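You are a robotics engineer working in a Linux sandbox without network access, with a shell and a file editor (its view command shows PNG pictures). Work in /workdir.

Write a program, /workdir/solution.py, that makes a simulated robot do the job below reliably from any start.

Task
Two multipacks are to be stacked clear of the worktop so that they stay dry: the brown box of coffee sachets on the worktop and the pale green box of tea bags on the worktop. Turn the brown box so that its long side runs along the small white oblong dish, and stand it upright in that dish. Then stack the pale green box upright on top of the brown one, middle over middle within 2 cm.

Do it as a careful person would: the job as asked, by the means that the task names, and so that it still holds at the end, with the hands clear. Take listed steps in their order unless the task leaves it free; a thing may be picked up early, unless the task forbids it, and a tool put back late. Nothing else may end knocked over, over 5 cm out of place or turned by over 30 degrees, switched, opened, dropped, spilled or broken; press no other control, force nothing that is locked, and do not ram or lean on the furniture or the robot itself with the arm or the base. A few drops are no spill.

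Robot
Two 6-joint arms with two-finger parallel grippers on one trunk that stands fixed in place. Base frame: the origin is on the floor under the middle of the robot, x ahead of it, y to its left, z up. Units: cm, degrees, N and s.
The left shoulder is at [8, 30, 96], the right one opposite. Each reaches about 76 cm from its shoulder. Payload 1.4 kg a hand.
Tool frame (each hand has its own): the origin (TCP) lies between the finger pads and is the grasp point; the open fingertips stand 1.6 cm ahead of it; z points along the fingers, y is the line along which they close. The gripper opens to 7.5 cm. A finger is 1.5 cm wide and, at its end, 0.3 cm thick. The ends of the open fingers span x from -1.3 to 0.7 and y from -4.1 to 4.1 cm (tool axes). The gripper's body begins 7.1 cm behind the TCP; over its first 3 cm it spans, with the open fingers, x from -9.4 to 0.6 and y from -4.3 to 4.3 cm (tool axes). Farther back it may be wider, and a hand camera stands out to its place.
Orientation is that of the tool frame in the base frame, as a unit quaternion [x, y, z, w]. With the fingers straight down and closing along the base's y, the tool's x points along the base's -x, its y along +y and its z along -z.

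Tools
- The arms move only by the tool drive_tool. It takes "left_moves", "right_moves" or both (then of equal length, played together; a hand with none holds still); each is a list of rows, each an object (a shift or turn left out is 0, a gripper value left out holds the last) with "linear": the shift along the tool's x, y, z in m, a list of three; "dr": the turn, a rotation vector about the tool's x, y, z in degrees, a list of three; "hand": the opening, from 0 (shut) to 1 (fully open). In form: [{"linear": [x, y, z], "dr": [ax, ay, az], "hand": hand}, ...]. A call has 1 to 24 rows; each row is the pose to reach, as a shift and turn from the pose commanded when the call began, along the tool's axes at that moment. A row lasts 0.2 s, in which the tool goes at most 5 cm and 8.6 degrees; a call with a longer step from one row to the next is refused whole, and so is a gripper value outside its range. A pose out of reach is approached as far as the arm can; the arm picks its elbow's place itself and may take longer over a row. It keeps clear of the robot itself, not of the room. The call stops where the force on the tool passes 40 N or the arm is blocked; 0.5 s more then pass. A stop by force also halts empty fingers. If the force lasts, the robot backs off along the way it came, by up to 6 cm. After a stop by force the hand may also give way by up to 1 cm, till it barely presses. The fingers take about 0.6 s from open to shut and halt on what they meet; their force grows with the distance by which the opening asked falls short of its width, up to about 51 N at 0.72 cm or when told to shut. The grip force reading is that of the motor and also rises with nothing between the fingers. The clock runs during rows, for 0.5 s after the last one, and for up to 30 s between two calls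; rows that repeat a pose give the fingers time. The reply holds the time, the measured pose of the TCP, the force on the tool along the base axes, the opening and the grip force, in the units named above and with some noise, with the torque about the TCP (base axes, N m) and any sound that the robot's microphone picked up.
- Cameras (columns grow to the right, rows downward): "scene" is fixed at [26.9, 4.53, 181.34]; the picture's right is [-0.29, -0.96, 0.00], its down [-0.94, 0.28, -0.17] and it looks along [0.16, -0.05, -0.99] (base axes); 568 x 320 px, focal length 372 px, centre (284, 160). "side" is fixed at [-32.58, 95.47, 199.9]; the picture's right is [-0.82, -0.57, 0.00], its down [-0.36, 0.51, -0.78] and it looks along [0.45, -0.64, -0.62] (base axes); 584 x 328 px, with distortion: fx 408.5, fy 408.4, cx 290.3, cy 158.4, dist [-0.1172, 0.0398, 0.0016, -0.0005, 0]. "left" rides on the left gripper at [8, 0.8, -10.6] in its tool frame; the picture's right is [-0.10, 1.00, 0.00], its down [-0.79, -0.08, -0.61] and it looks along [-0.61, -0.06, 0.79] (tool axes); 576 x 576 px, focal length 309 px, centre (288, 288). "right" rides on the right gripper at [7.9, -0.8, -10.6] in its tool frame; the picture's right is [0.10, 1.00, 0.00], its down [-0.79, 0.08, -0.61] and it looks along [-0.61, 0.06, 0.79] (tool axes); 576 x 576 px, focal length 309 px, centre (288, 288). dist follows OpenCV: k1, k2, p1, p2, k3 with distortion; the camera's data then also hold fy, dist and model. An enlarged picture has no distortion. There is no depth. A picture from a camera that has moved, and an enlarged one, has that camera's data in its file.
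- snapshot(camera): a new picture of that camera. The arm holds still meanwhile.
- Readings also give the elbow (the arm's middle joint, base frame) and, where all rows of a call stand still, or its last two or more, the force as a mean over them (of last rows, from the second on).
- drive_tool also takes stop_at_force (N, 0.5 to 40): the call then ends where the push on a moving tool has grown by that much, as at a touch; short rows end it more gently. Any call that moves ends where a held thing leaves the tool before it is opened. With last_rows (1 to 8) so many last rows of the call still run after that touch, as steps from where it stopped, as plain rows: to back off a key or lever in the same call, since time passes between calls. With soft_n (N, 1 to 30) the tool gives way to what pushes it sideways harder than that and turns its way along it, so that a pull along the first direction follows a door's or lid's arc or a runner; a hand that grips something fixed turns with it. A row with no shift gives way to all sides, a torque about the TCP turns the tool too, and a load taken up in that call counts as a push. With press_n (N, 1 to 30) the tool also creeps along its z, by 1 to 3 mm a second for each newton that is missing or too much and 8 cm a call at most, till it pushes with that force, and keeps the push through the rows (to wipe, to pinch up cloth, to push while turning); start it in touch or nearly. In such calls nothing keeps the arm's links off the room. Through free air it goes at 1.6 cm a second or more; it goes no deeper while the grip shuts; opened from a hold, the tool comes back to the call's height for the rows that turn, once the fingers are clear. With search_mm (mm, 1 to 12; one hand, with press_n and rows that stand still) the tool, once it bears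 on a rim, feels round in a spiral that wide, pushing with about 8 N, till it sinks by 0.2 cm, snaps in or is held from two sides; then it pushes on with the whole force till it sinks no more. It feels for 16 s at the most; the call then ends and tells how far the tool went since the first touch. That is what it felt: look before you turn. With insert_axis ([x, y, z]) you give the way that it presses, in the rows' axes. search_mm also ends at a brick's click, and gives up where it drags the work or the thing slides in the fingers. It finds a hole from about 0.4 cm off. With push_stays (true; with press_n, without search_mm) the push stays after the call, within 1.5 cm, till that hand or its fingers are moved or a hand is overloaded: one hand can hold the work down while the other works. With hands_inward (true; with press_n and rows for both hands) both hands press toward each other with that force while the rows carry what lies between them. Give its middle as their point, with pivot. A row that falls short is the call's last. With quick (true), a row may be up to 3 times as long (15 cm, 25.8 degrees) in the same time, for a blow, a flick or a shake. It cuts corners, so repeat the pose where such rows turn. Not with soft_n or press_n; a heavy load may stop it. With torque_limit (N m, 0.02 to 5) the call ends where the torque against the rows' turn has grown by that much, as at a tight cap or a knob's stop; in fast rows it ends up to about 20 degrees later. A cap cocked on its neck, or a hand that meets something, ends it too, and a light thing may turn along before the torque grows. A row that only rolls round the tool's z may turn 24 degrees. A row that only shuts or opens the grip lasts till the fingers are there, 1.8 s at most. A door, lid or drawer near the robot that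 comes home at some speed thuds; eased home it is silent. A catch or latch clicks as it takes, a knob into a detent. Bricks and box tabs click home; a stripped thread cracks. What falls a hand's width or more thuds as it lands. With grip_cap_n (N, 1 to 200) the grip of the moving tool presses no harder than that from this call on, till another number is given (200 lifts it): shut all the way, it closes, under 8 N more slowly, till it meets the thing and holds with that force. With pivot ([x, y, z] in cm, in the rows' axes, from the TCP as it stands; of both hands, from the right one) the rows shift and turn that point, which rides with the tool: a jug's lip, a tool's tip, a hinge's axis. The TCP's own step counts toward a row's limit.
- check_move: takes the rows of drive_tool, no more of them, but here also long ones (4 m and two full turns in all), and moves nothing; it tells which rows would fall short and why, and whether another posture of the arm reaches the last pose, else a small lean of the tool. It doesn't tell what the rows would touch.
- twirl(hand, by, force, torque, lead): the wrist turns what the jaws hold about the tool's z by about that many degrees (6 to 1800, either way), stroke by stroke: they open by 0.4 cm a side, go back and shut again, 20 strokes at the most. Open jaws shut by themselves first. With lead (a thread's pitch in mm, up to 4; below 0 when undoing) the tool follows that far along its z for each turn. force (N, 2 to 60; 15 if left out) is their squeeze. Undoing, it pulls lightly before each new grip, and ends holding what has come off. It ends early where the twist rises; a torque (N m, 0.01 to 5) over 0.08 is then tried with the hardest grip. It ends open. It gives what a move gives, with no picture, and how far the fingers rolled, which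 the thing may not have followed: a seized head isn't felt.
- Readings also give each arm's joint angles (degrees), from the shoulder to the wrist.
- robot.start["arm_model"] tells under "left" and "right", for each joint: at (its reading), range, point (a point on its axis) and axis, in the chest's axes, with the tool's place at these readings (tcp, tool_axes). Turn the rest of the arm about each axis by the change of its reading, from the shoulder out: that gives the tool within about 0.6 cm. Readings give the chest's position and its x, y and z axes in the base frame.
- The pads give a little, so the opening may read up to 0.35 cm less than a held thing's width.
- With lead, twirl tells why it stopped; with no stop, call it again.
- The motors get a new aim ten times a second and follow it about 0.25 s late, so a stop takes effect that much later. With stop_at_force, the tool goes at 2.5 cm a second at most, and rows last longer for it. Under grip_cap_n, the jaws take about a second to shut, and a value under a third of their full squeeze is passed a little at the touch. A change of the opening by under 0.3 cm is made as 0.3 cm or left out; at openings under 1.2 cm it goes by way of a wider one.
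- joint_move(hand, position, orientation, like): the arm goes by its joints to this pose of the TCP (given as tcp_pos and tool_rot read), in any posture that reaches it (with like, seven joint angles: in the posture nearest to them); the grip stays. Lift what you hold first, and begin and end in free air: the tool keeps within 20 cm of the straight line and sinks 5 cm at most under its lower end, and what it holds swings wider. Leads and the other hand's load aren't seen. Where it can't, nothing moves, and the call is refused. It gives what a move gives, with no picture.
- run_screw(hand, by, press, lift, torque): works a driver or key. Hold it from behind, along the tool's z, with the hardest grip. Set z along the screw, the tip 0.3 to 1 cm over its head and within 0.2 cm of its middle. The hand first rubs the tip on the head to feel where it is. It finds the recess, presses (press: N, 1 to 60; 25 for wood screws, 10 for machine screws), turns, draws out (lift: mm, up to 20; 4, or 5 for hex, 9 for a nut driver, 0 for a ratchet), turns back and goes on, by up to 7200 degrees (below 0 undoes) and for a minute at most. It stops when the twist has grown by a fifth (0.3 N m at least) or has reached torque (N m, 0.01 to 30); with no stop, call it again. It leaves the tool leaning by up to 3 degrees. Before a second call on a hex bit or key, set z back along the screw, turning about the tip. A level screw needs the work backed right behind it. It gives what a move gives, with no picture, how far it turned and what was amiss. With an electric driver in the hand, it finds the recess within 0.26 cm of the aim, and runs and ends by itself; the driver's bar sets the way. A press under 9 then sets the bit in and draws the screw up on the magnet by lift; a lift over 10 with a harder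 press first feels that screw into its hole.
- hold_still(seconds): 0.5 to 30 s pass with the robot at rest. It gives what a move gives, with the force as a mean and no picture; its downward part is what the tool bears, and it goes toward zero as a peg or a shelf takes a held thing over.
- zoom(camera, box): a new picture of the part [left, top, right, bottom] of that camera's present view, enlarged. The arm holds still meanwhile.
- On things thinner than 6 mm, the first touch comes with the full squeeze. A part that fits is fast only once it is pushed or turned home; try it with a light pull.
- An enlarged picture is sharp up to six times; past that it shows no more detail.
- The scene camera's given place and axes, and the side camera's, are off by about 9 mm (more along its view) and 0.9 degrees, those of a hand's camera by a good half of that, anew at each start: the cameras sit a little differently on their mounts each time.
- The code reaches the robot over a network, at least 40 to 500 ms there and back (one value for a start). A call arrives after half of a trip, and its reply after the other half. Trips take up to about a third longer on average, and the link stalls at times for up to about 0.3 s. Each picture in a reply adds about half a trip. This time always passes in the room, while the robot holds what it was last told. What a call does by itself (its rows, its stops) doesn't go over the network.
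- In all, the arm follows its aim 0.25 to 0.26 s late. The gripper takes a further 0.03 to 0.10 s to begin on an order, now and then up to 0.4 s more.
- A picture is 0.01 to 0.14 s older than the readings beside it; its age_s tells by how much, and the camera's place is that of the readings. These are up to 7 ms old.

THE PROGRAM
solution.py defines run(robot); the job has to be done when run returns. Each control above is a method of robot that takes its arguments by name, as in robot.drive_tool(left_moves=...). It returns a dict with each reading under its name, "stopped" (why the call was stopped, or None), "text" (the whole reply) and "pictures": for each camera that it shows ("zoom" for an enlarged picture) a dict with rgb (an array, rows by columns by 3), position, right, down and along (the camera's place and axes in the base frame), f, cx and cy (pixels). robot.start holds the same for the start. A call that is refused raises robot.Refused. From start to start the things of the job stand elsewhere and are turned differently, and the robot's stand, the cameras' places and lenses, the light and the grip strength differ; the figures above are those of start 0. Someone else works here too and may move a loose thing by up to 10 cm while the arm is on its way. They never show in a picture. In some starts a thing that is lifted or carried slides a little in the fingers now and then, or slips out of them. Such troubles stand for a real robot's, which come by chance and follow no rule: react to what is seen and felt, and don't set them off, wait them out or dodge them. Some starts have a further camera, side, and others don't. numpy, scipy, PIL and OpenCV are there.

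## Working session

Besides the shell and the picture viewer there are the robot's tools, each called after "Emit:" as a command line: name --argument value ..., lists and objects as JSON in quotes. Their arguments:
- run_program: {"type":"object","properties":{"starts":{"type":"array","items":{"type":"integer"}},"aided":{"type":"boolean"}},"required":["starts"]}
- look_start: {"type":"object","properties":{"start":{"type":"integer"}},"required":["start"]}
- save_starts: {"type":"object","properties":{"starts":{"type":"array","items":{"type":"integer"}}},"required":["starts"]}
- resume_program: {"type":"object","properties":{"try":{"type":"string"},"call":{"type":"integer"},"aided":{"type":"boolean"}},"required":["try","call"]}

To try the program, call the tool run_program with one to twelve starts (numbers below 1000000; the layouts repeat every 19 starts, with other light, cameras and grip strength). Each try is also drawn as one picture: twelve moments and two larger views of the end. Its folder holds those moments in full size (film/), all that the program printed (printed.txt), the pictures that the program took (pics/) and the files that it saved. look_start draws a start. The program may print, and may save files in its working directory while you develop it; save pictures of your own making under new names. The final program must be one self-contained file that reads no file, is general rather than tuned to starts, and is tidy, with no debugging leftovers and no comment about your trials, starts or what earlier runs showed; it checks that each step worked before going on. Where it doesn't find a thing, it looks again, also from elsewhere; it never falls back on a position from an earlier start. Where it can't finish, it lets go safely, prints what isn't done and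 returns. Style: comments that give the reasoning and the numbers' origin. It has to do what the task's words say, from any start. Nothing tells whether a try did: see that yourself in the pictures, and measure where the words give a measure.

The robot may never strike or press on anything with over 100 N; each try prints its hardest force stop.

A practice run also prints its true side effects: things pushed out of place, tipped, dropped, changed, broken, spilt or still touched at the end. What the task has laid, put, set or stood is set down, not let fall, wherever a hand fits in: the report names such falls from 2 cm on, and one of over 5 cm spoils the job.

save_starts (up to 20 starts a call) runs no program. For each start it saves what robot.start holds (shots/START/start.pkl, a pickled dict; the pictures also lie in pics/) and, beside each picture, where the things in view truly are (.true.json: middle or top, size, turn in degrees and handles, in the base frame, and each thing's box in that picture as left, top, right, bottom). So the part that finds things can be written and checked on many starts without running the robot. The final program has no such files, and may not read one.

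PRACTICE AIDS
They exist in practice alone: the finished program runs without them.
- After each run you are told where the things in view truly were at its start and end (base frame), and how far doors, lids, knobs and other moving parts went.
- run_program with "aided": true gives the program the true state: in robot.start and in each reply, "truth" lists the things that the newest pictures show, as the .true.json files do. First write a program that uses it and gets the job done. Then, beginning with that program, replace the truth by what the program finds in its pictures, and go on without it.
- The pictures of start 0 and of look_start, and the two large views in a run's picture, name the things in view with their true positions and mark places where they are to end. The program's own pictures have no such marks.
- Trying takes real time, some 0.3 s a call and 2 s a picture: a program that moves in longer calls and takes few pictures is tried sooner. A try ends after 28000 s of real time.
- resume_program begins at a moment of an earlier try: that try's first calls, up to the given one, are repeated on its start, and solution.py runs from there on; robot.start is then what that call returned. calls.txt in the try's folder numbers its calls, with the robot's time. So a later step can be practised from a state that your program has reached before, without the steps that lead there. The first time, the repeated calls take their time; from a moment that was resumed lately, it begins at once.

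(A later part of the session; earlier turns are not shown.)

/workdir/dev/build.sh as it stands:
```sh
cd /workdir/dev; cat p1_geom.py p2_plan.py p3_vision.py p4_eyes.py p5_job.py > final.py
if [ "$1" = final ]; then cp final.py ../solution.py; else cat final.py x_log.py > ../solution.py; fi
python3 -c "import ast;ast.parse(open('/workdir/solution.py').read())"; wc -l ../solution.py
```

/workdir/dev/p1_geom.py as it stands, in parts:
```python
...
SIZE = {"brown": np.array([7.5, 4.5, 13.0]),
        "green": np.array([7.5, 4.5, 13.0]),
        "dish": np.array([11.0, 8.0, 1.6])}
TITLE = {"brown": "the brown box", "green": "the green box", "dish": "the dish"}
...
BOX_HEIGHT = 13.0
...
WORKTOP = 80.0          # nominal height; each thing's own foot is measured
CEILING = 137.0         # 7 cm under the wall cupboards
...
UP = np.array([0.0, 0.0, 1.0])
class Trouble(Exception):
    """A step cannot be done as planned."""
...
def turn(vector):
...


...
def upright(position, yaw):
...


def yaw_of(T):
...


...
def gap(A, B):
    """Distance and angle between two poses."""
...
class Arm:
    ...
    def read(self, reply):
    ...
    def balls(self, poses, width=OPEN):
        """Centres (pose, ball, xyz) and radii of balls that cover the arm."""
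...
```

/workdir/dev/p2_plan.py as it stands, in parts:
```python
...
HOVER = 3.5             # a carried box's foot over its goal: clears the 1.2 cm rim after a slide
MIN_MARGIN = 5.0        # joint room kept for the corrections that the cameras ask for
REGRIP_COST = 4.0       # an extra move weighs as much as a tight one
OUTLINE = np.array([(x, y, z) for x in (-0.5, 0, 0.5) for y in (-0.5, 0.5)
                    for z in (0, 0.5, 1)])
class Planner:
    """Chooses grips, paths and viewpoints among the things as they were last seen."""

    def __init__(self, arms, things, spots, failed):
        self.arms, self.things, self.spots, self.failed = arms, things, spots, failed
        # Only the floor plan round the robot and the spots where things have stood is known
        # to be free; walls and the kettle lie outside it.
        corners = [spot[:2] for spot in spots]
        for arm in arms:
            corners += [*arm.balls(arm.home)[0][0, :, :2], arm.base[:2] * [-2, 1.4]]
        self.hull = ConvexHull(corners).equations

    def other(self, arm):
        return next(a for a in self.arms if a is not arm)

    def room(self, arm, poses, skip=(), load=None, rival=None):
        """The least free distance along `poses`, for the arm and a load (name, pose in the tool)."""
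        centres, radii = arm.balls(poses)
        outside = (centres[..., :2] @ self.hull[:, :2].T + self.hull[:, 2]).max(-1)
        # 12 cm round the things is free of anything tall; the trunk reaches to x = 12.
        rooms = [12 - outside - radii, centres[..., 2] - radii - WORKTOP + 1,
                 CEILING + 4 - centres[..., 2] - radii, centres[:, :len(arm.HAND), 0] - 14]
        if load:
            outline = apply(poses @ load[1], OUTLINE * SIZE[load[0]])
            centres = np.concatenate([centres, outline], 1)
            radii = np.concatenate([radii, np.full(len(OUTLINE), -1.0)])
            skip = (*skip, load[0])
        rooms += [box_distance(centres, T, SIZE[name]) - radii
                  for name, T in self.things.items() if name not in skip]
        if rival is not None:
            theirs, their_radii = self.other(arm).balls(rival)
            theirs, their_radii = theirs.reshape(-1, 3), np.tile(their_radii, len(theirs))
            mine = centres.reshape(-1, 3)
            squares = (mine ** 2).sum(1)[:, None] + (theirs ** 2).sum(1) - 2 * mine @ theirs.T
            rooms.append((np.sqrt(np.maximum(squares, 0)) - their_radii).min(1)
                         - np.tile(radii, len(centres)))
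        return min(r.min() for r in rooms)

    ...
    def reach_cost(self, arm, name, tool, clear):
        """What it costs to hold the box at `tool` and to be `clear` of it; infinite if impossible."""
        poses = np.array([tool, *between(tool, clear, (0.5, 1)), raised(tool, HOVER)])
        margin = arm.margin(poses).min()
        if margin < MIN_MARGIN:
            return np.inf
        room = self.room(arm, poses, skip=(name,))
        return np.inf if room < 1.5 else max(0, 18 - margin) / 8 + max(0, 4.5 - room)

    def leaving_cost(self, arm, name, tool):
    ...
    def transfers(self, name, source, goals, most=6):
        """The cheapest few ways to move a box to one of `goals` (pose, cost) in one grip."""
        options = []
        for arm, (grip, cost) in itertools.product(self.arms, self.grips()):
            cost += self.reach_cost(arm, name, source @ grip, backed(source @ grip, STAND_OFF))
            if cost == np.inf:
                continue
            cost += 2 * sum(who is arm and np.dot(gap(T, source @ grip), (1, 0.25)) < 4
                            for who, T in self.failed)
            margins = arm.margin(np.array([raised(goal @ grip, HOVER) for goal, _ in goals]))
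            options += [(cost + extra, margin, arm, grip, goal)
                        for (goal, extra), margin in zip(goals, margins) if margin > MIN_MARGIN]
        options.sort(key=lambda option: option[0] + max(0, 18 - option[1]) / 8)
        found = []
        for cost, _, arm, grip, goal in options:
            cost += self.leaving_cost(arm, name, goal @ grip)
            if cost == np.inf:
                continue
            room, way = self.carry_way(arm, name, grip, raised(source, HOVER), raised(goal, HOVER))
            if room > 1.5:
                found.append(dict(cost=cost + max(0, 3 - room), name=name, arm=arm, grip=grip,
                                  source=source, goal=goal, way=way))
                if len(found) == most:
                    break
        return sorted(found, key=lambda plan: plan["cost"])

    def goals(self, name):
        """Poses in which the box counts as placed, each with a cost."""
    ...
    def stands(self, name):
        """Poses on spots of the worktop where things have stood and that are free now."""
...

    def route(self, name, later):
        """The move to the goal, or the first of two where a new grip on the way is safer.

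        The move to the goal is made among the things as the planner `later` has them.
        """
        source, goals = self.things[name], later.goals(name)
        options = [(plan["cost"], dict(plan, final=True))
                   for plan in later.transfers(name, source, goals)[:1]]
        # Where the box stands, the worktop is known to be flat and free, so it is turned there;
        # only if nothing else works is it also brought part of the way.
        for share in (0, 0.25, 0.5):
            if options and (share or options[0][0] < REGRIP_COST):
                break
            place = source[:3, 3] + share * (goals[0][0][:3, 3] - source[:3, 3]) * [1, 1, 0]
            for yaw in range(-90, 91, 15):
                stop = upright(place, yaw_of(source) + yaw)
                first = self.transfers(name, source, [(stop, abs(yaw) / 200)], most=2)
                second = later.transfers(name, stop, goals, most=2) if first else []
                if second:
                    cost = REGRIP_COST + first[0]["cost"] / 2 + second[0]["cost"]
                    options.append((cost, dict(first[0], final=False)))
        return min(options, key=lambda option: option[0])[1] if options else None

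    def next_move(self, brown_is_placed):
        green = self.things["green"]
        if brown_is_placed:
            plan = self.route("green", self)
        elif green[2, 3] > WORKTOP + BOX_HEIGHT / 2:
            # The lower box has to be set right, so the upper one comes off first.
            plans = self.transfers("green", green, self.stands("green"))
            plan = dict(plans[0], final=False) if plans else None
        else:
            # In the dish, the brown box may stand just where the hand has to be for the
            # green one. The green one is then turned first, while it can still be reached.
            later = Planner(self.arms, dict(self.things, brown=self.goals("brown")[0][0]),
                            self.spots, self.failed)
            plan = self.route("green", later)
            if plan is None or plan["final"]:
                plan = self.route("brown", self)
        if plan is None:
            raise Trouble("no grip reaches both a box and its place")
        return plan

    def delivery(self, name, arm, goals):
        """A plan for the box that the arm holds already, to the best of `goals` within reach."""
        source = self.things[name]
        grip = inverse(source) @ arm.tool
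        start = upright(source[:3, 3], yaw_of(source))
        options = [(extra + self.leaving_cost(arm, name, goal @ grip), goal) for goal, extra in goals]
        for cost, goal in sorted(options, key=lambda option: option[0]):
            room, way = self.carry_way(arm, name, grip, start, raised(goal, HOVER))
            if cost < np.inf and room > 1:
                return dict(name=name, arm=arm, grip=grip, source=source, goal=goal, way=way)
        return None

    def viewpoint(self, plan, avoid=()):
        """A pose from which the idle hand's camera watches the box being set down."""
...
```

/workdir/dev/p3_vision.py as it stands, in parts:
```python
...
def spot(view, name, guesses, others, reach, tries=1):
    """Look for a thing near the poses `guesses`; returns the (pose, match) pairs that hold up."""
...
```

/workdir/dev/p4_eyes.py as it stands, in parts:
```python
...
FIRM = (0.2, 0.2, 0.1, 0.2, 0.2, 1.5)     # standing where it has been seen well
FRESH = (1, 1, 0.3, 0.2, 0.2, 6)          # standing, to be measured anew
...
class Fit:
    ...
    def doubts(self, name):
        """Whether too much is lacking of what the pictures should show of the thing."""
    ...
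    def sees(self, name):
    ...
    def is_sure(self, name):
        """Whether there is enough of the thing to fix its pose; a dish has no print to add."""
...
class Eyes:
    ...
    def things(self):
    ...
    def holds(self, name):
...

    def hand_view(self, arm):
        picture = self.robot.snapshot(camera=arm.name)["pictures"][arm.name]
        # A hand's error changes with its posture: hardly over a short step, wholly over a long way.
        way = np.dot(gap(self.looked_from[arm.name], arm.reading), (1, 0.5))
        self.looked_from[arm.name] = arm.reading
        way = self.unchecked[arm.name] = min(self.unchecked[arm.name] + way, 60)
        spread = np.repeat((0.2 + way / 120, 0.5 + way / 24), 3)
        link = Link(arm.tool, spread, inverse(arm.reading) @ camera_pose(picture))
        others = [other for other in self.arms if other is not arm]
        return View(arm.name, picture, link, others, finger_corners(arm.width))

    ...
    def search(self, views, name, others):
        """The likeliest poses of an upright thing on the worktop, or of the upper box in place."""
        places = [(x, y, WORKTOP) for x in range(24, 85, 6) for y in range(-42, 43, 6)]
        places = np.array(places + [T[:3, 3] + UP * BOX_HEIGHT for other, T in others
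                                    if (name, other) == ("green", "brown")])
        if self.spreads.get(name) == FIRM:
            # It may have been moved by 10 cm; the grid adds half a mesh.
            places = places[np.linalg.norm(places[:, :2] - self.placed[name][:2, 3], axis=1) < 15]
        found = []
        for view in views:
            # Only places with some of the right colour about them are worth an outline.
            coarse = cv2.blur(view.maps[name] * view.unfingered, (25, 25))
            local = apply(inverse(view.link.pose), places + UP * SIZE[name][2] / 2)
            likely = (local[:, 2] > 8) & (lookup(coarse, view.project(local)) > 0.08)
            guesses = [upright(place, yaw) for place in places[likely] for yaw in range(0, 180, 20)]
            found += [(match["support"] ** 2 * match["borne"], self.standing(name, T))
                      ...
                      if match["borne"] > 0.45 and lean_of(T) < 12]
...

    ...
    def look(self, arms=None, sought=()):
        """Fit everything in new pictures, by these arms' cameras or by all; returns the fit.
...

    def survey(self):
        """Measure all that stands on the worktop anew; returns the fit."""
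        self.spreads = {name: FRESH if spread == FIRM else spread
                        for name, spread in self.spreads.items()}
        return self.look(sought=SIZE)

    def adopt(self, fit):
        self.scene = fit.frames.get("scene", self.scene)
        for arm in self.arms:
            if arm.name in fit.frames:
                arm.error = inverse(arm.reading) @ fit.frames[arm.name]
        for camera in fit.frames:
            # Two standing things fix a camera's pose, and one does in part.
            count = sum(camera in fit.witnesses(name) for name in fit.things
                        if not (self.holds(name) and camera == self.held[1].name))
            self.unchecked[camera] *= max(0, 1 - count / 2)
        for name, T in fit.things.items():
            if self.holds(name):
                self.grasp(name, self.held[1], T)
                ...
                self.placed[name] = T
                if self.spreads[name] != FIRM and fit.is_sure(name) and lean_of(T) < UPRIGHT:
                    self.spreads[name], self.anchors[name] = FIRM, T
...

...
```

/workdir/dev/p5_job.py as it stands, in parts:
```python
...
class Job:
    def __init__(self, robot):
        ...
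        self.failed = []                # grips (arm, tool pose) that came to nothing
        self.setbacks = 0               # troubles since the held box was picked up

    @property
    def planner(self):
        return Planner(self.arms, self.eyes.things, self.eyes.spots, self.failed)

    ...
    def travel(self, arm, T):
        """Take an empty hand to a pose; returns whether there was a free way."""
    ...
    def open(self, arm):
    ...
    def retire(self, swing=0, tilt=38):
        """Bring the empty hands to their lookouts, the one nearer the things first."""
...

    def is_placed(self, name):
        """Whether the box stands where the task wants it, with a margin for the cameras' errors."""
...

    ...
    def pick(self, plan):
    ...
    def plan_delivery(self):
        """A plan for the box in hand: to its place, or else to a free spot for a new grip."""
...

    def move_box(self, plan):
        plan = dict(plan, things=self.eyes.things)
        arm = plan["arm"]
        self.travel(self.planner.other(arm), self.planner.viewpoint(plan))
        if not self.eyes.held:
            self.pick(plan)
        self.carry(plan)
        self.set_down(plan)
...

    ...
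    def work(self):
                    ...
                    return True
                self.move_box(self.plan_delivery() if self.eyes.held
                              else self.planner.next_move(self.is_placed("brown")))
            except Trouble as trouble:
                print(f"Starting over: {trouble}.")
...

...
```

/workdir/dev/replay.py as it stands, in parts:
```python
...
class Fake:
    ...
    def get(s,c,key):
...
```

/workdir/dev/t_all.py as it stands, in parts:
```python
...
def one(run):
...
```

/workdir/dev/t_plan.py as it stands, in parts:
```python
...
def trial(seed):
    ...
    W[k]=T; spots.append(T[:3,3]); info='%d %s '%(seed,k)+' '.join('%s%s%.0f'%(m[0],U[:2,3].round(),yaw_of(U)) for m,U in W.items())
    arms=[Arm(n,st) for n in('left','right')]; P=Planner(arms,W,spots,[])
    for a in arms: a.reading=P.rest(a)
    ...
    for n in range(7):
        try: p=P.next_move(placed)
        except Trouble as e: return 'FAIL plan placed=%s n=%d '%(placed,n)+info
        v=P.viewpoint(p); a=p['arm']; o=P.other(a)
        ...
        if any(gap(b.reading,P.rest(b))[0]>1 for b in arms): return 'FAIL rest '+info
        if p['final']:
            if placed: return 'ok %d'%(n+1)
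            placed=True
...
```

```bash
cd /workdir/dev; python3 - <<'E'
import re
p=open('p2_plan.py').read()
def rep(s,a,b):
    assert s.count(a)==1,(a,s.count(a)); return s.replace(a,b)
p=rep(p,'''    """Chooses grips, paths and viewpoints among the things as they were last seen."""

    def __init__(self, arms, things, spots, failed):
        self.arms, self.things, self.spots, self.failed = arms, things, spots, failed
''','''    """Chooses grips, paths and viewpoints among the things as they were last seen.

    `caution` (up to 1) scales the room that is kept to the things and to the joints' stops.
    """

    def __init__(self, arms, things, spots, failed, caution):
        self.arms, self.things, self.spots, self.failed = arms, things, spots, failed
        self.caution = caution
''')
p=rep(p,'''    def room(self, arm, poses, skip=(), load=None, rival=None):
        """The least free distance along `poses`, for the arm and a load (name, pose in the tool)."""
        centres, radii = arm.balls(poses)
        outside = (centres[..., :2] @ self.hull[:, :2].T + self.hull[:, 2]).max(-1)
        # 12 cm round the things is free of anything tall; the trunk reaches to x = 12.
        rooms = [12 - outside - radii, centres[..., 2] - radii - WORKTOP + 1,
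                 CEILING + 4 - centres[..., 2] - radii, centres[:, :len(arm.HAND), 0] - 14]
''','''    def outside(self, points):
        return (points[..., :2] @ self.hull[:, :2].T + self.hull[:, 2]).max(-1)

    def room(self, arm, poses, skip=(), load=None, rival=None):
        """The least free distance along `poses`, for the arm and a load (name, pose in hand)."""
        centres, radii = arm.balls(poses)
        # 12 cm round the things is taken to be free of anything tall; the trunk reaches to x = 12.
        rooms = [20 - 8 * self.caution - self.outside(centres) - radii,
                 centres[..., 2] - radii - WORKTOP + 1, CEILING + 4 - centres[..., 2] - radii,
                 centres[:, :len(arm.HAND), 0] - 14]
''')
p=rep(p,'''        if margin < MIN_MARGIN:
            return np.inf
        room = self.room(arm, poses, skip=(name,))
        return np.inf if room < 1.5 else max(0, 18 - margin) / 8 + max(0, 4.5 - room)
''','''        if margin < MIN_MARGIN * self.caution:
            return np.inf
        room = self.room(arm, poses, skip=(name,))
        if room < MIN_ROOM * self.caution:
            return np.inf
        return max(0, 18 - margin) / 8 + max(0, 4.5 - room)
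''')
p=rep(p,'''MIN_MARGIN = 5.0        # joint room kept for the corrections that the cameras ask for
''','''MIN_MARGIN = 5.0        # joint room kept for the corrections that the cameras ask for
MIN_ROOM = 1.5          # to other things: a hand is placed to about 1 cm once it has looked
''')
p=rep(p,'''                        for (goal, extra), margin in zip(goals, margins) if margin > MIN_MARGIN]''','''                        for (goal, extra), margin in zip(goals, margins) if margin > 0]''')
p=rep(p,'''            if room > 1.5:
                found''','''            if room > MIN_ROOM * self.caution:
                found''')
p=rep(p,'''    def route(self, name, later):''','''    def asides(self, name):
        """Poses a box's length farther from the dish, on the worktop between the things."""
        box, dish = self.things[name], self.things["dish"]
        stops = [upright(box[:3, 3] + SIZE[name][0] * turn(UP * bearing)[:, 0], yaw_of(box) + yaw)
                 for bearing in range(0, 360, 30) for yaw in range(-60, 61, 20)]
        return [(T, gap(T, box)[1] / 60 - gap(T, dish)[0] / 2) for T in stops
                if gap(T, dish)[0] > gap(box, dish)[0] + 3 and self.outside(T[:3, 3]) < 2
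                and T[0, 3] > min(spot[0] for spot in self.spots)]

    def route(self, name, later):''')
a=p.index('    def next_move'); b=p.index('    def delivery')
p=p[:a]+'''    def shift(self, name, stands):
        """The best move of a box to one of these passing places, if there is any."""
        plans = self.transfers(name, self.things[name], stands) if stands else []
        return dict(plans[0], final=False) if plans else None

    def next_move(self, brown_is_placed):
        """The plan for what is to be moved next; None if no grip will do."""
        if brown_is_placed:
            return self.route("green", self)
        if self.things["green"][2, 3] > WORKTOP + BOX_HEIGHT / 2:
            # The lower box has to be set right, so the upper one comes off first.
            return self.shift("green", self.stands("green"))
        # In the dish, the brown box may stand just where the hand has to be for the green one.
        # The green one is then turned or moved aside first, while it can still be reached.
        later = Planner(self.arms, dict(self.things, brown=self.goals("brown")[0][0]),
                        self.spots, self.failed, self.caution)
        upper = self.route("green", later)
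        if upper and not upper["final"]:
            return upper
        lower = self.route("brown", self)
        if not (upper and lower) and gap(self.things["green"], self.things["dish"])[0] < 14:
            return self.shift("green", self.asides("green")) or lower
        return lower if upper or self.caution < 1 else None

'''+p[b:]
p=rep(p,'''            if cost < np.inf and room > 1:''','''            if cost < np.inf and room > self.caution:''')
open('p2_plan.py','w').write(p)

j=open('p5_job.py').read()
j=rep(j,'''        self.setbacks = 0               # troubles since the held box was picked up
''','''        self.setbacks = 0               # troubles since the held box was picked up
        self.viewpoints = []            # where the idle hand has watched from meanwhile
        self.caution = 1.0
''')
j=rep(j,'''self.eyes.spots, self.failed)''','''self.eyes.spots, self.failed, self.caution)''')
a=j.index('    def survey'); b=j.index('    def is_placed')
j=j[:a]+'''    def survey(self):
        """Find all three things, from the lookouts and, if need be, with the cameras swung."""
        known = [name for name in SIZE if self.eyes.is_firm(name)]
        if not self.eyes.held:
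            self.eyes.measure_anew()
        for swing, tilt in ((0, 38), (0, 52), (-25, 38), (25, 38), (0, 22)):
            self.retire(swing, tilt)
            fit = self.eyes.look(sought=SIZE)
            unsure = [name for name in SIZE if not (self.eyes.holds(name) or fit.is_sure(name))
                      and (fit.doubts(name) or not self.eyes.is_firm(name))]
            if not unsure:
                return
        # What was measured before and still shows there, if only in part, has not gone.
        lost = [TITLE[name] for name in unsure if name not in known or not fit.sees(name)]
        if lost:
            raise Trouble(f"not found standing: {', '.join(lost)}")

'''+j[b:]
j=rep(j,'''    def move_box(self, plan):
        plan = dict(plan, things=self.eyes.things)
        arm = plan["arm"]
        self.travel(self.planner.other(arm), self.planner.viewpoint(plan))
        if not self.eyes.held:
            self.pick(plan)
''','''    def plan_move(self):
        """The next move, with the usual margins if they leave one and else with thinner ones."""
        for self.caution in (1.0, 0.4):
            plan = self.planner.next_move(self.is_placed("brown"))
            if plan:
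                return plan
        raise Trouble("no grip reaches both a box and its place")

    def move_box(self, plan):
        plan = dict(plan, things=self.eyes.things)
        arm = plan["arm"]
        # A setback may have been due to a poor view, so each new attempt gets another.
        earlier = self.viewpoints if self.eyes.held else []
        self.viewpoints = [*earlier, self.planner.viewpoint(plan, earlier)]
        self.travel(self.planner.other(arm), self.viewpoints[-1])
        if not self.eyes.held:
            self.pick(plan)
''')
j=rep(j,'''                self.move_box(self.plan_delivery() if self.eyes.held
                              else self.planner.next_move(self.is_placed("brown")))
''','''                self.move_box(self.plan_delivery() if self.eyes.held else self.plan_move())
''')
open('p5_job.py','w').write(j)

e=open('p4_eyes.py').read()
a=e.index('    def survey'); b=e.index('    def adopt')
e=e[:a]+'''    def measure_anew(self):
        self.spreads = {name: FRESH if spread == FIRM else spread
                        for name, spread in self.spreads.items()}

'''+e[b:]
e=rep(e,'''    def hand_view(self, arm):''','''    def is_firm(self, name):
        return self.spreads.get(name) == FIRM

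    def hand_view(self, arm):''')
e=rep(e,'''        if self.spreads.get(name) == FIRM:
            # It may''','''        if self.is_firm(name):
            # It may''')
e=rep(e,'''if self.spreads[name] != FIRM and fit.is_sure''','''if not self.is_firm(name) and fit.is_sure''')
open('p4_eyes.py','w').write(e)

t=open('t_plan.py').read()
t=rep(t,"P=Planner(arms,W,spots,[])","P=Planner(arms,W,spots,[],1.0)")
t=rep(t,"""        try: p=P.next_move(placed)
        except Trouble as e: return""","""        for P.caution in(1.0,0.4):
            p=P.next_move(placed)
            if p: break
        else: return""")
t=rep(t,"        if p['final']:\n","        spots.append(p['goal'][:3,3])\n        if p['final']:\n")
open('t_plan.py','w').write(t)
E
grep -n "survey\|eyes.look" t_all.py replay.py chain.py | head; export OMP_NUM_THREADS=1; (python3 t_plan.py x 8 43 60 80 116 138 165 166 184 > /tmp/a.txt &  python3 t_plan.py x 207 230 256 273 276 280 283 284 > /tmp/b.txt; wait); cat /tmp/a.txt /tmp/b.txt
```

```text
chain.py:19:        if L['tag']=='survey': E.spreads={n:FRESH if s==FIRM else s for n,s in E.spreads.items()}
ok 3
FAIL plan placed=True n=2 43 green b[ 63. -10.]-135 g[73. 20.]-118 d[57.  4.]128
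ok 2
ok 4
ok 3
FAIL plan placed=True n=2 138 green b[ 63. -10.]-135 g[71. 12.]-113 d[57.  4.]128
ok 4
ok 2
ok 4
FAIL plan placed=False n=0 207 brown b[ 66. -23.]-118 g[57.  9.]-135 d[52. -9.]-169
ok 4
FAIL plan placed=True n=1 256 green b[60. -6.]-135 g[69. 14.]-137 d[49.  4.]89
ok 3
FAIL plan placed=True n=1 276 green b[ 56. -10.]-135 g[66. 21.]-117 d[37. -3.]-121
ok 4
ok 2
ok 5
```

```bash
cd /workdir/dev; sed -i 's/if L\[.tag.\]==.survey.: E.spreads=/if L["tag"]=="survey" and not E.held: E.spreads=/' chain.py; sh build.sh
```

```text
1593 ../solution.py
```

Emit:
run_program --starts '[4,23,24,25,26,27,28,29,30,31,32,33]' --aided true

```text
start 4: the program ran to its end; ended at 252 s after 211 calls; force stops 0; side effects: none; picture: runs/009_start4/film.png
truly, at the start (base frame, cm): instant coffee box middle [59.7, -13.2, 87.1], turned -135.0 degrees; soap dish top [52.3, -0.9, 80.4], turned -30.0 degrees; lotus tea box middle [57.1, 10.3, 86.5], turned -135.0 degrees; hob plug middle [60.0, 44.4, 80.0], turned -45.0 degrees; kettle plug middle [60.0, 44.4, 100.0], turned -45.0 degrees; kettle cord middle [70.0, 31.4, 83.9]; soap dish middle [52.3, -0.9, 80.8], turned -30.0 degrees; hob minus key middle [74.6, -26.5, 80.6], slid to -0.0 (shut 0.0, open 0.2); hob cord middle [47.1, 13.7, 50.6]
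truly, at the end (base frame, cm): instant coffee box middle [52.4, -1.2, 86.9], turned 149.0 degrees; soap dish top [52.3, -0.9, 80.4], turned -30.0 degrees; lotus tea box middle [52.6, -1.2, 99.9], turned 148.0 degrees; kettle plug middle [60.0, 44.4, 100.0], turned -45.0 degrees; hob plug middle [60.0, 44.4, 80.0], turned -45.0 degrees; soap dish middle [52.3, -0.9, 80.8], turned -30.0 degrees; first ring key middle [66.1, -18.0, 80.6], slid to -0.0 (shut 0.0, open 0.2); kettle cord middle [70.0, 31.4, 83.9]
truly, parts that move: hob minus key slides from 0 (shut) to 2 (open) mm: -0 at the start, -0 to -0 on the way, -0 at the end; first ring key slides from 0 (shut) to 2 (open) mm: -0 at the start, -0 to -0 on the way, -0 at the end; kettle lid turns from 0 (shut) to 82 (open) degrees: -0 at the start, -0 to -0 on the way, -0 at the end; kettle switch turns from 0 (shut) to 14 (open) degrees: 0 at the start, 0 to 0 on the way, 0 at the end; hob power key slides from 0 (shut) to 2 (open) mm: -0 at the start, -0 to -0 on the way, -0 at the end; hob plus key slides from 0 (shut) to 2 (open) mm: -0 at the start, -0 to -0 on the way, -0 at the end
Done: the brown box stands along the dish and the green box on top of it.
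t=250 calls=211

start 23: the program ran to its end; ended at 281 s after 208 calls; force stops 0; side effects: none; picture: runs/009_start23/film.png
truly, at the start (base frame, cm): instant coffee box middle [59.7, -13.2, 87.1], turned -135.0 degrees; soap dish top [52.3, -0.9, 80.4], turned -30.0 degrees; lotus tea box middle [57.1, 10.3, 86.5], turned -135.0 degrees; hob plug middle [60.0, 44.4, 80.0], turned -45.0 degrees; kettle plug middle [60.0, 44.4, 100.0], turned -45.0 degrees; kettle cord middle [70.0, 31.4, 83.9]; soap dish middle [52.3, -0.9, 80.8], turned -30.0 degrees; hob minus key middle [74.6, -26.5, 80.6], slid to -0.0 (shut 0.0, open 0.2); hob cord middle [47.1, 13.7, 50.6]
truly, at the end (base frame, cm): instant coffee box middle [52.4, -0.7, 86.9], turned 150.0 degrees; soap dish top [52.3, -0.9, 80.4], turned -30.0 degrees; lotus tea box middle [52.6, -0.6, 99.9], turned 150.0 degrees; kettle plug middle [60.0, 44.4, 100.0], turned -45.0 degrees; soap dish middle [52.3, -0.9, 80.8], turned -30.0 degrees; hob plug middle [60.0, 44.4, 80.0], turned -45.0 degrees; first ring key middle [66.1, -18.0, 80.6], slid to -0.0 (shut 0.0, open 0.2); kettle cord middle [70.0, 31.4, 83.9]
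truly, parts that move: hob minus key slides from 0 (shut) to 2 (open) mm: -0 at the start, -0 to -0 on the way, -0 at the end; first ring key slides from 0 (shut) to 2 (open) mm: -0 at the start, -0 to -0 on the way, -0 at the end; kettle switch turns from 0 (shut) to 14 (open) degrees: 0 at the start, 0 to 0 on the way, 0 at the end; kettle lid turns from 0 (shut) to 82 (open) degrees: -0 at the start, -0 to -0 on the way, -0 at the end; hob power key slides from 0 (shut) to 2 (open) mm: -0 at the start, -0 to -0 on the way, -0 at the end; hob plus key slides from 0 (shut) to 2 (open) mm: -0 at the start, -0 to -0 on the way, -0 at the end
Done: the brown box stands along the dish and the green box on top of it.
t=278 calls=208

start 24: the program ran to its end; ended at 337 s after 266 calls; force stops 0; side effects: none; picture: runs/009_start24/film.png
truly, at the start (base frame, cm): instant coffee box middle [63.2, -9.6, 87.1], turned -135.0 degrees; soap dish top [57.3, 4.2, 80.4], turned 128.0 degrees; lotus tea box middle [69.4, 19.3, 86.5], turned -135.0 degrees; kettle plug middle [63.5, 47.9, 100.0], turned -45.0 degrees; soap dish middle [57.3, 4.2, 80.8], turned 128.0 degrees; kettle cord middle [73.5, 35.0, 83.9]; first ring key middle [69.7, -14.5, 80.6], slid to -0.0 (shut 0.0, open 0.2); hob cord middle [50.6, 17.2, 50.6]
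truly, at the end (base frame, cm): instant coffee box middle [57.6, 3.9, 86.9], turned 128.0 degrees; soap dish top [57.4, 4.2, 80.4], turned 128.0 degrees; lotus tea box middle [57.9, 3.5, 99.9], turned 127.0 degrees; kettle plug middle [63.5, 47.9, 100.0], turned -45.0 degrees; soap dish middle [57.4, 4.2, 80.8], turned 128.0 degrees; first ring key middle [69.7, -14.5, 80.6], slid to -0.0 (shut 0.0, open 0.2); hob plug middle [63.5, 47.9, 80.0], turned -45.0 degrees
truly, parts that move: first ring key slides from 0 (shut) to 2 (open) mm: -0 at the start, -0 to -0 on the way, -0 at the end; kettle lid turns from 0 (shut) to 82 (open) degrees: -0 at the start, -0 to -0 on the way, -0 at the end; kettle switch turns from 0 (shut) to 14 (open) degrees: 0 at the start, 0 to 0 on the way, 0 at the end; hob minus key slides from 0 (shut) to 2 (open) mm: -0 at the start, -0 to -0 on the way, -0 at the end; hob power key slides from 0 (shut) to 2 (open) mm: -0 at the start, -0 to -0 on the way, -0 at the end; hob plus key slides from 0 (shut) to 2 (open) mm: -0 at the start, -0 to -0 on the way, -0 at the end
Done: the brown box stands along the dish and the green box on top of it.
t=335 calls=266

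start 25: the program ran to its end; ended at 182 s after 140 calls; force stops 0; side effects: none; picture: runs/009_start25/film.png
truly, at the start (base frame, cm): instant coffee box middle [56.1, -16.7, 87.1], turned -135.0 degrees; soap dish top [40.5, -4.2, 80.4], turned 171.0 degrees; lotus tea box middle [57.7, 18.4, 86.5], turned -135.0 degrees; hob plug middle [56.4, 40.9, 80.0], turned -45.0 degrees; kettle plug middle [56.4, 40.9, 100.0], turned -45.0 degrees; first ring key middle [62.6, -21.6, 80.6], slid to -0.0 (shut 0.0, open 0.2); soap dish middle [40.5, -4.2, 80.8], turned 171.0 degrees; kettle cord middle [66.5, 27.9, 83.9]; hob cord middle [43.6, 10.2, 50.6]; kettle switch middle [78.0, -10.5, 84.4], turned to 0.0 degrees (shut 0.0, open 14.0)
truly, at the end (base frame, cm): instant coffee box middle [40.8, -4.1, 86.9], turned 170.0 degrees; soap dish top [40.5, -4.2, 80.4], turned 171.0 degrees; lotus tea box middle [41.0, -4.2, 99.9], turned 170.0 degrees; kettle plug middle [56.4, 40.9, 100.0], turned -45.0 degrees; soap dish middle [40.5, -4.2, 80.8], turned 171.0 degrees; first ring key middle [62.6, -21.6, 80.6], slid to -0.0 (shut 0.0, open 0.2); hob plug middle [56.4, 40.9, 80.0], turned -45.0 degrees; kettle cord middle [66.5, 27.9, 83.9]; hob minus key middle [71.1, -30.1, 80.6], slid to -0.0 (shut 0.0, open 0.2)
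truly, parts that move: first ring key slides from 0 (shut) to 2 (open) mm: -0 at the start, -0 to -0 on the way, -0 at the end; kettle switch turns from 0 (shut) to 14 (open) degrees: 0 at the start, 0 to 0 on the way, 0 at the end; hob minus key slides from 0 (shut) to 2 (open) mm: -0 at the start, -0 to -0 on the way, -0 at the end; hob power key slides from 0 (shut) to 2 (open) mm: -0 at the start, -0 to -0 on the way, -0 at the end; kettle lid turns from 0 (shut) to 82 (open) degrees: -0 at the start, -0 to -0 on the way, -0 at the end
Done: the brown box stands along the dish and the green box on top of it.
t=180 calls=140

start 26: the program ran to its end; ended at 189 s after 215 calls; force stops 0; side effects: none; picture: runs/009_start26/film.png
truly, at the start (base frame, cm): instant coffee box middle [56.1, -16.7, 87.1], turned -135.0 degrees; soap dish top [40.0, -1.6, 80.4], turned 52.0 degrees; lotus tea box middle [50.8, 9.3, 86.5], turned -135.0 degrees; kettle plug middle [56.4, 40.9, 100.0], turned -45.0 degrees; first ring key middle [62.6, -21.6, 80.6], slid to -0.0 (shut 0.0, open 0.2); kettle cord middle [66.5, 27.9, 83.9]; soap dish middle [40.0, -1.6, 80.8], turned 52.0 degrees; kettle switch middle [78.0, -10.5, 84.4], turned to 0.0 degrees (shut 0.0, open 14.0); hob cord middle [43.6, 10.2, 50.6]
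truly, at the end (base frame, cm): instant coffee box middle [40.3, -1.4, 86.9], turned -128.0 degrees; soap dish top [40.0, -1.6, 80.4], turned 52.0 degrees; lotus tea box middle [40.5, -1.4, 99.9], turned -129.0 degrees; kettle plug middle [56.4, 40.9, 100.0], turned -45.0 degrees; soap dish middle [40.0, -1.6, 80.8], turned 52.0 degrees; first ring key middle [62.6, -21.6, 80.6], slid to -0.0 (shut 0.0, open 0.2); kettle cord middle [66.5, 27.9, 83.9]; hob minus key middle [71.1, -30.1, 80.6], slid to -0.0 (shut 0.0, open 0.2)
truly, parts that move: first ring key slides from 0 (shut) to 2 (open) mm: -0 at the start, -0 to -0 on the way, -0 at the end; kettle switch turns from 0 (shut) to 14 (open) degrees: 0 at the start, 0 to 0 on the way, 0 at the end; hob minus key slides from 0 (shut) to 2 (open) mm: -0 at the start, -0 to -0 on the way, -0 at the end; kettle lid turns from 0 (shut) to 82 (open) degrees: -0 at the start, -0 to -0 on the way, -0 at the end
Done: the brown box stands along the dish and the green box on top of it.
t=189 calls=215

start 27: the program ran to its end; ended at 267 s after 250 calls; force stops 0; side effects: none; picture: runs/009_start27/film.png
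truly, at the start (base frame, cm): instant coffee box middle [63.2, -16.7, 87.1], turned -135.0 degrees; soap dish top [50.6, -8.4, 80.4], turned -101.0 degrees; lotus tea box middle [54.4, 5.4, 86.5], turned -135.0 degrees; soap dish middle [50.6, -8.4, 80.8], turned -101.0 degrees; hob plug middle [63.5, 40.9, 80.0], turned -45.0 degrees; kettle plug middle [63.5, 40.9, 100.0], turned -45.0 degrees; first ring key middle [69.7, -21.6, 80.6], slid to -0.0 (shut 0.0, open 0.2); kettle cord middle [73.5, 27.9, 83.9]; hob minus key middle [78.1, -30.1, 80.6], slid to -0.0 (shut 0.0, open 0.2); hob power key middle [82.4, -34.3, 80.6], slid to -0.0 (shut 0.0, open 0.2); hob cord middle [50.6, 10.2, 50.6]
truly, at the end (base frame, cm): instant coffee box middle [50.8, -8.0, 86.9], turned -101.0 degrees; soap dish top [50.6, -8.4, 80.4], turned -101.0 degrees; lotus tea box middle [50.9, -8.1, 99.9], turned -100.0 degrees; kettle plug middle [63.5, 40.9, 100.0], turned -45.0 degrees; soap dish middle [50.6, -8.4, 80.8], turned -101.0 degrees; hob plug middle [63.5, 40.9, 80.0], turned -45.0 degrees; first ring key middle [69.7, -21.6, 80.6], slid to -0.0 (shut 0.0, open 0.2); kettle cord middle [73.5, 27.9, 83.9]
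truly, parts that move: first ring key slides from 0 (shut) to 2 (open) mm: -0 at the start, -0 to -0 on the way, -0 at the end; hob minus key slides from 0 (shut) to 2 (open) mm: -0 at the start, -0 to -0 on the way, -0 at the end; hob power key slides from 0 (shut) to 2 (open) mm: -0 at the start, -0 to -0 on the way, -0 at the end; kettle switch turns from 0 (shut) to 14 (open) degrees: 0 at the start, 0 to 0 on the way, 0 at the end; kettle lid turns from 0 (shut) to 82 (open) degrees: -0 at the start, -0 to -0 on the way, -0 at the end
Starting over: the green box has slipped out of the fingers.
Done: the brown box stands along the dish and the green box on top of it.
t=266 calls=250

start 28: the program ran to its end; ended at 206 s after 224 calls; force stops 0; side effects: none; picture: runs/009_start28/film.png
truly, at the start (base frame, cm): instant coffee box middle [59.7, -6.1, 87.1], turned -135.0 degrees; soap dish top [48.6, 3.7, 80.4], turned 89.0 degrees; lotus tea box middle [58.6, 14.6, 86.5], turned -135.0 degrees; soap dish middle [48.6, 3.7, 80.8], turned 89.0 degrees; hob plug middle [60.0, 51.5, 80.0], turned -45.0 degrees; kettle plug middle [60.0, 51.5, 100.0], turned -45.0 degrees; kettle cord middle [70.0, 38.5, 83.9]; hob minus key middle [74.6, -19.4, 80.6], slid to -0.0 (shut 0.0, open 0.2); hob cord middle [47.1, 20.8, 50.6]
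truly, at the end (base frame, cm): instant coffee box middle [48.7, 3.9, 86.9], turned -91.0 degrees; soap dish top [48.7, 3.7, 80.4], turned 89.0 degrees; lotus tea box middle [49.0, 3.9, 99.9], turned 89.0 degrees; kettle plug middle [60.0, 51.5, 100.0], turned -45.0 degrees; soap dish middle [48.7, 3.7, 80.8], turned 89.0 degrees; first ring key middle [66.1, -11.0, 80.6], slid to -0.0 (shut 0.0, open 0.2); kettle cord middle [70.0, 38.5, 83.9]; hob plug middle [60.0, 51.5, 80.0], turned -45.0 degrees
truly, parts that move: hob minus key slides from 0 (shut) to 2 (open) mm: -0 at the start, -0 to -0 on the way, -0 at the end; first ring key slides from 0 (shut) to 2 (open) mm: -0 at the start, -0 to -0 on the way, -0 at the end; hob power key slides from 0 (shut) to 2 (open) mm: -0 at the start, -0 to -0 on the way, -0 at the end; kettle switch turns from 0 (shut) to 14 (open) degrees: 0 at the start, 0 to 0 on the way, 0 at the end; kettle lid turns from 0 (shut) to 82 (open) degrees: -0 at the start, -0 to -0 on the way, -0 at the end; hob plus key slides from 0 (shut) to 2 (open) mm: -0 at the start, -0 to -0 on the way, -0 at the end
Done: the brown box stands along the dish and the green box on top of it.
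t=206 calls=224

start 29: the program ran to its end; ended at 327 s after 209 calls; force stops 0; side effects: none; picture: runs/009_start29/film.png
truly, at the start (base frame, cm): instant coffee box middle [56.1, -9.6, 87.1], turned -135.0 degrees; soap dish top [36.9, -3.0, 80.4], turned -121.0 degrees; lotus tea box middle [61.0, 18.8, 86.5], turned -135.0 degrees; hob plug middle [56.4, 47.9, 80.0], turned -45.0 degrees; kettle plug middle [56.4, 47.9, 100.0], turned -45.0 degrees; kettle cord middle [66.5, 35.0, 83.9]; soap dish middle [36.9, -3.0, 80.8], turned -121.0 degrees; hob minus key middle [71.1, -23.0, 80.6], slid to -0.0 (shut 0.0, open 0.2); hob cord middle [43.6, 17.2, 50.6]
truly, at the end (base frame, cm): instant coffee box middle [37.4, -2.8, 86.9], turned -122.0 degrees; soap dish top [36.9, -2.9, 80.4], turned -121.0 degrees; lotus tea box middle [37.6, -2.8, 99.9], turned 88.0 degrees; kettle plug middle [56.4, 47.9, 100.0], turned -45.0 degrees; soap dish middle [36.9, -2.9, 80.8], turned -121.0 degrees; first ring key middle [62.6, -14.5, 80.6], slid to -0.0 (shut 0.0, open 0.2); kettle cord middle [66.5, 35.0, 83.9]; hob plug middle [56.4, 47.9, 80.0], turned -45.0 degrees; hob minus key middle [71.1, -23.0, 80.6], slid to -0.0 (shut 0.0, open 0.2)
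truly, parts that move: hob minus key slides from 0 (shut) to 2 (open) mm: -0 at the start, -0 to -0 on the way, -0 at the end; first ring key slides from 0 (shut) to 2 (open) mm: -0 at the start, -0 to -0 on the way, -0 at the end; hob power key slides from 0 (shut) to 2 (open) mm: -0 at the start, -0 to -0 on the way, -0 at the end; kettle switch turns from 0 (shut) to 14 (open) degrees: 0 at the start, 0 to 0 on the way, 0 at the end; kettle lid turns from 0 (shut) to 82 (open) degrees: -0 at the start, -0 to -0 on the way, -0 at the end; hood visor turns from 0 (shut) to 70 (open) degrees: -0 at the start, -0 to -0 on the way, -0 at the end; hob plus key slides from 0 (shut) to 2 (open) mm: -0 at the start, -0 to -0 on the way, -0 at the end
Starting over: the green box has been moved.
Starting over: the green box has been moved.
Starting over: the green box has been moved.
Starting over: the right hand was stopped: stopped in row 1 (right hand): the held thing left the tool; the commanded pose is now the measured one.
Done: the brown box stands along the dish and the green box on top of it.
t=324 calls=209

start 30: the program ran to its end; ended at 155 s after 140 calls; force stops 0; side effects: none; picture: runs/009_start30/film.png
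truly, at the start (base frame, cm): instant coffee box middle [56.1, -9.6, 87.1], turned -135.0 degrees; soap dish top [39.0, -3.8, 80.4], turned 21.0 degrees; lotus tea box middle [54.9, 20.4, 86.5], turned -135.0 degrees; hob plug middle [56.4, 47.9, 80.0], turned -45.0 degrees; kettle plug middle [56.4, 47.9, 100.0], turned -45.0 degrees; soap dish middle [39.0, -3.8, 80.8], turned 21.0 degrees; kettle cord middle [66.5, 35.0, 83.9]; first ring key middle [62.6, -14.5, 80.6], slid to -0.0 (shut 0.0, open 0.2); hob minus key middle [71.1, -23.0, 80.6], slid to -0.0 (shut 0.0, open 0.2); hob power key middle [75.3, -27.2, 80.6], slid to -0.0 (shut 0.0, open 0.2); hob cord middle [43.6, 17.2, 50.6]
truly, at the end (base frame, cm): instant coffee box middle [39.3, -3.6, 86.9], turned -159.0 degrees; soap dish top [39.0, -3.8, 80.4], turned 21.0 degrees; lotus tea box middle [39.5, -3.6, 99.9], turned -160.0 degrees; kettle plug middle [56.4, 47.9, 100.0], turned -45.0 degrees; soap dish middle [39.0, -3.8, 80.8], turned 21.0 degrees; kettle cord middle [66.5, 35.0, 83.9]; first ring key middle [62.6, -14.5, 80.6], slid to -0.0 (shut 0.0, open 0.2); hob plug middle [56.4, 47.9, 80.0], turned -45.0 degrees
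truly, parts that move: first ring key slides from 0 (shut) to 2 (open) mm: -0 at the start, -0 to -0 on the way, -0 at the end; hob minus key slides from 0 (shut) to 2 (open) mm: -0 at the start, -0 to -0 on the way, -0 at the end; hob power key slides from 0 (shut) to 2 (open) mm: -0 at the start, -0 to -0 on the way, -0 at the end; kettle lid turns from 0 (shut) to 82 (open) degrees: -0 at the start, -0 to -0 on the way, -0 at the end; kettle switch turns from 0 (shut) to 14 (open) degrees: 0 at the start, 0 to 0 on the way, 0 at the end; hob plus key slides from 0 (shut) to 2 (open) mm: -0 at the start, -0 to -0 on the way, -0 at the end
Done: the brown box stands along the dish and the green box on top of it.
t=154 calls=140

start 31: the program ran to its end; ended at 266 s after 227 calls; force stops 0; side effects: none; picture: runs/009_start31/film.png
truly, at the start (base frame, cm): instant coffee box middle [52.6, -13.2, 87.1], turned -135.0 degrees; soap dish top [39.4, -0.4, 80.4], turned -114.0 degrees; lotus tea box middle [47.0, 11.7, 86.5], turned -135.0 degrees; hob plug middle [52.9, 44.4, 80.0], turned -45.0 degrees; kettle plug middle [52.9, 44.4, 100.0], turned -45.0 degrees; kettle cord middle [62.9, 31.4, 83.9]; soap dish middle [39.4, -0.4, 80.8], turned -114.0 degrees; hob cord middle [40.0, 13.7, 50.6]; kettle switch middle [74.4, -6.9, 84.4], turned to 0.0 degrees (shut 0.0, open 14.0)
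truly, at the end (base frame, cm): instant coffee box middle [39.9, 0.1, 86.9], turned -115.0 degrees; soap dish top [39.4, -0.3, 80.4], turned -114.0 degrees; lotus tea box middle [40.1, 0.2, 99.9], turned -116.0 degrees; kettle plug middle [52.9, 44.4, 100.0], turned -45.0 degrees; first ring key middle [59.0, -18.0, 80.6], slid to -0.0 (shut 0.0, open 0.2); kettle cord middle [62.9, 31.4, 83.9]; soap dish middle [39.4, -0.3, 80.8], turned -114.0 degrees; hob minus key middle [67.5, -26.5, 80.6], slid to -0.0 (shut 0.0, open 0.2); hob power key middle [71.8, -30.8, 80.6], slid to -0.0 (shut 0.0, open 0.2)
truly, parts that move: kettle switch turns from 0 (shut) to 14 (open) degrees: 0 at the start, 0 to 0 on the way, 0 at the end; first ring key slides from 0 (shut) to 2 (open) mm: -0 at the start, -0 to -0 on the way, -0 at the end; hob minus key slides from 0 (shut) to 2 (open) mm: -0 at the start, -0 to -0 on the way, -0 at the end; hob power key slides from 0 (shut) to 2 (open) mm: -0 at the start, -0 to -0 on the way, -0 at the end; kettle lid turns from 0 (shut) to 82 (open) degrees: -0 at the start, -0 to -0 on the way, -0 at the end
Done: the brown box stands along the dish and the green box on top of it.
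t=264 calls=227

start 32: the program ran to its end; ended at 140 s after 149 calls; force stops 0; side effects: none; picture: runs/009_start32/film.png
truly, at the start (base frame, cm): instant coffee box middle [59.7, -13.2, 87.1], turned -135.0 degrees; soap dish top [45.0, 2.2, 80.4], turned 70.0 degrees; lotus tea box middle [61.2, 5.3, 86.5], turned -135.0 degrees; kettle plug middle [60.0, 44.4, 100.0], turned -45.0 degrees; soap dish middle [45.0, 2.2, 80.8], turned 70.0 degrees; first ring key middle [66.1, -18.0, 80.6], slid to -0.0 (shut 0.0, open 0.2); kettle cord middle [70.0, 31.4, 83.9]; hob cord middle [47.1, 13.7, 50.6]
truly, at the end (base frame, cm): instant coffee box middle [45.2, 2.4, 86.9], turned -110.0 degrees; soap dish top [45.0, 2.2, 80.4], turned 70.0 degrees; lotus tea box middle [45.5, 2.4, 99.9], turned -111.0 degrees; kettle plug middle [60.0, 44.4, 100.0], turned -45.0 degrees; soap dish middle [45.0, 2.2, 80.8], turned 70.0 degrees; first ring key middle [66.1, -18.0, 80.6], slid to -0.0 (shut 0.0, open 0.2); hob plug middle [60.0, 44.4, 80.0], turned -45.0 degrees; kettle cord middle [70.0, 31.4, 83.9]
truly, parts that move: first ring key slides from 0 (shut) to 2 (open) mm: -0 at the start, -0 to -0 on the way, -0 at the end; hob minus key slides from 0 (shut) to 2 (open) mm: -0 at the start, -0 to -0 on the way, -0 at the end; kettle switch turns from 0 (shut) to 14 (open) degrees: 0 at the start, 0 to 0 on the way, 0 at the end; hob power key slides from 0 (shut) to 2 (open) mm: -0 at the start, -0 to -0 on the way, -0 at the end; kettle lid turns from 0 (shut) to 82 (open) degrees: -0 at the start, -0 to -0 on the way, -0 at the end
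Done: the brown box stands along the dish and the green box on top of it.
t=139 calls=149

start 33: the program ran to its end; ended at 219 s after 204 calls; force stops 0; side effects: none; picture: runs/009_start33/film.png
truly, at the start (base frame, cm): instant coffee box middle [59.7, -13.2, 87.1], turned -135.0 degrees; soap dish top [49.5, 0.8, 80.4], turned 102.0 degrees; lotus tea box middle [59.1, 14.8, 86.5], turned -135.0 degrees; hob plug middle [60.0, 44.4, 80.0], turned -45.0 degrees; kettle plug middle [60.0, 44.4, 100.0], turned -45.0 degrees; kettle cord middle [70.0, 31.4, 83.9]; soap dish middle [49.5, 0.8, 80.8], turned 102.0 degrees; hob cord middle [47.1, 13.7, 50.6]
truly, at the end (base frame, cm): instant coffee box middle [49.4, 1.1, 86.9], turned -79.0 degrees; soap dish top [49.5, 0.9, 80.4], turned 102.0 degrees; lotus tea box middle [49.6, 1.2, 99.9], turned 100.0 degrees; kettle plug middle [60.0, 44.4, 100.0], turned -45.0 degrees; soap dish middle [49.5, 0.9, 80.8], turned 102.0 degrees; first ring key middle [66.1, -18.0, 80.6], slid to -0.0 (shut 0.0, open 0.2); hob plug middle [60.0, 44.4, 80.0], turned -45.0 degrees; kettle cord middle [70.0, 31.4, 83.9]
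truly, parts that move: first ring key slides from 0 (shut) to 2 (open) mm: -0 at the start, -0 to -0 on the way, -0 at the end; kettle lid turns from 0 (shut) to 82 (open) degrees: -0 at the start, -0 to -0 on the way, -0 at the end; hob minus key slides from 0 (shut) to 2 (open) mm: -0 at the start, -0 to -0 on the way, -0 at the end; kettle switch turns from 0 (shut) to 14 (open) degrees: 0 at the start, 0 to 0 on the way, 0 at the end; hob power key slides from 0 (shut) to 2 (open) mm: -0 at the start, -0 to -0 on the way, -0 at the end
Done: the brown box stands along the dish and the green box on top of it.
t=218 calls=204
```

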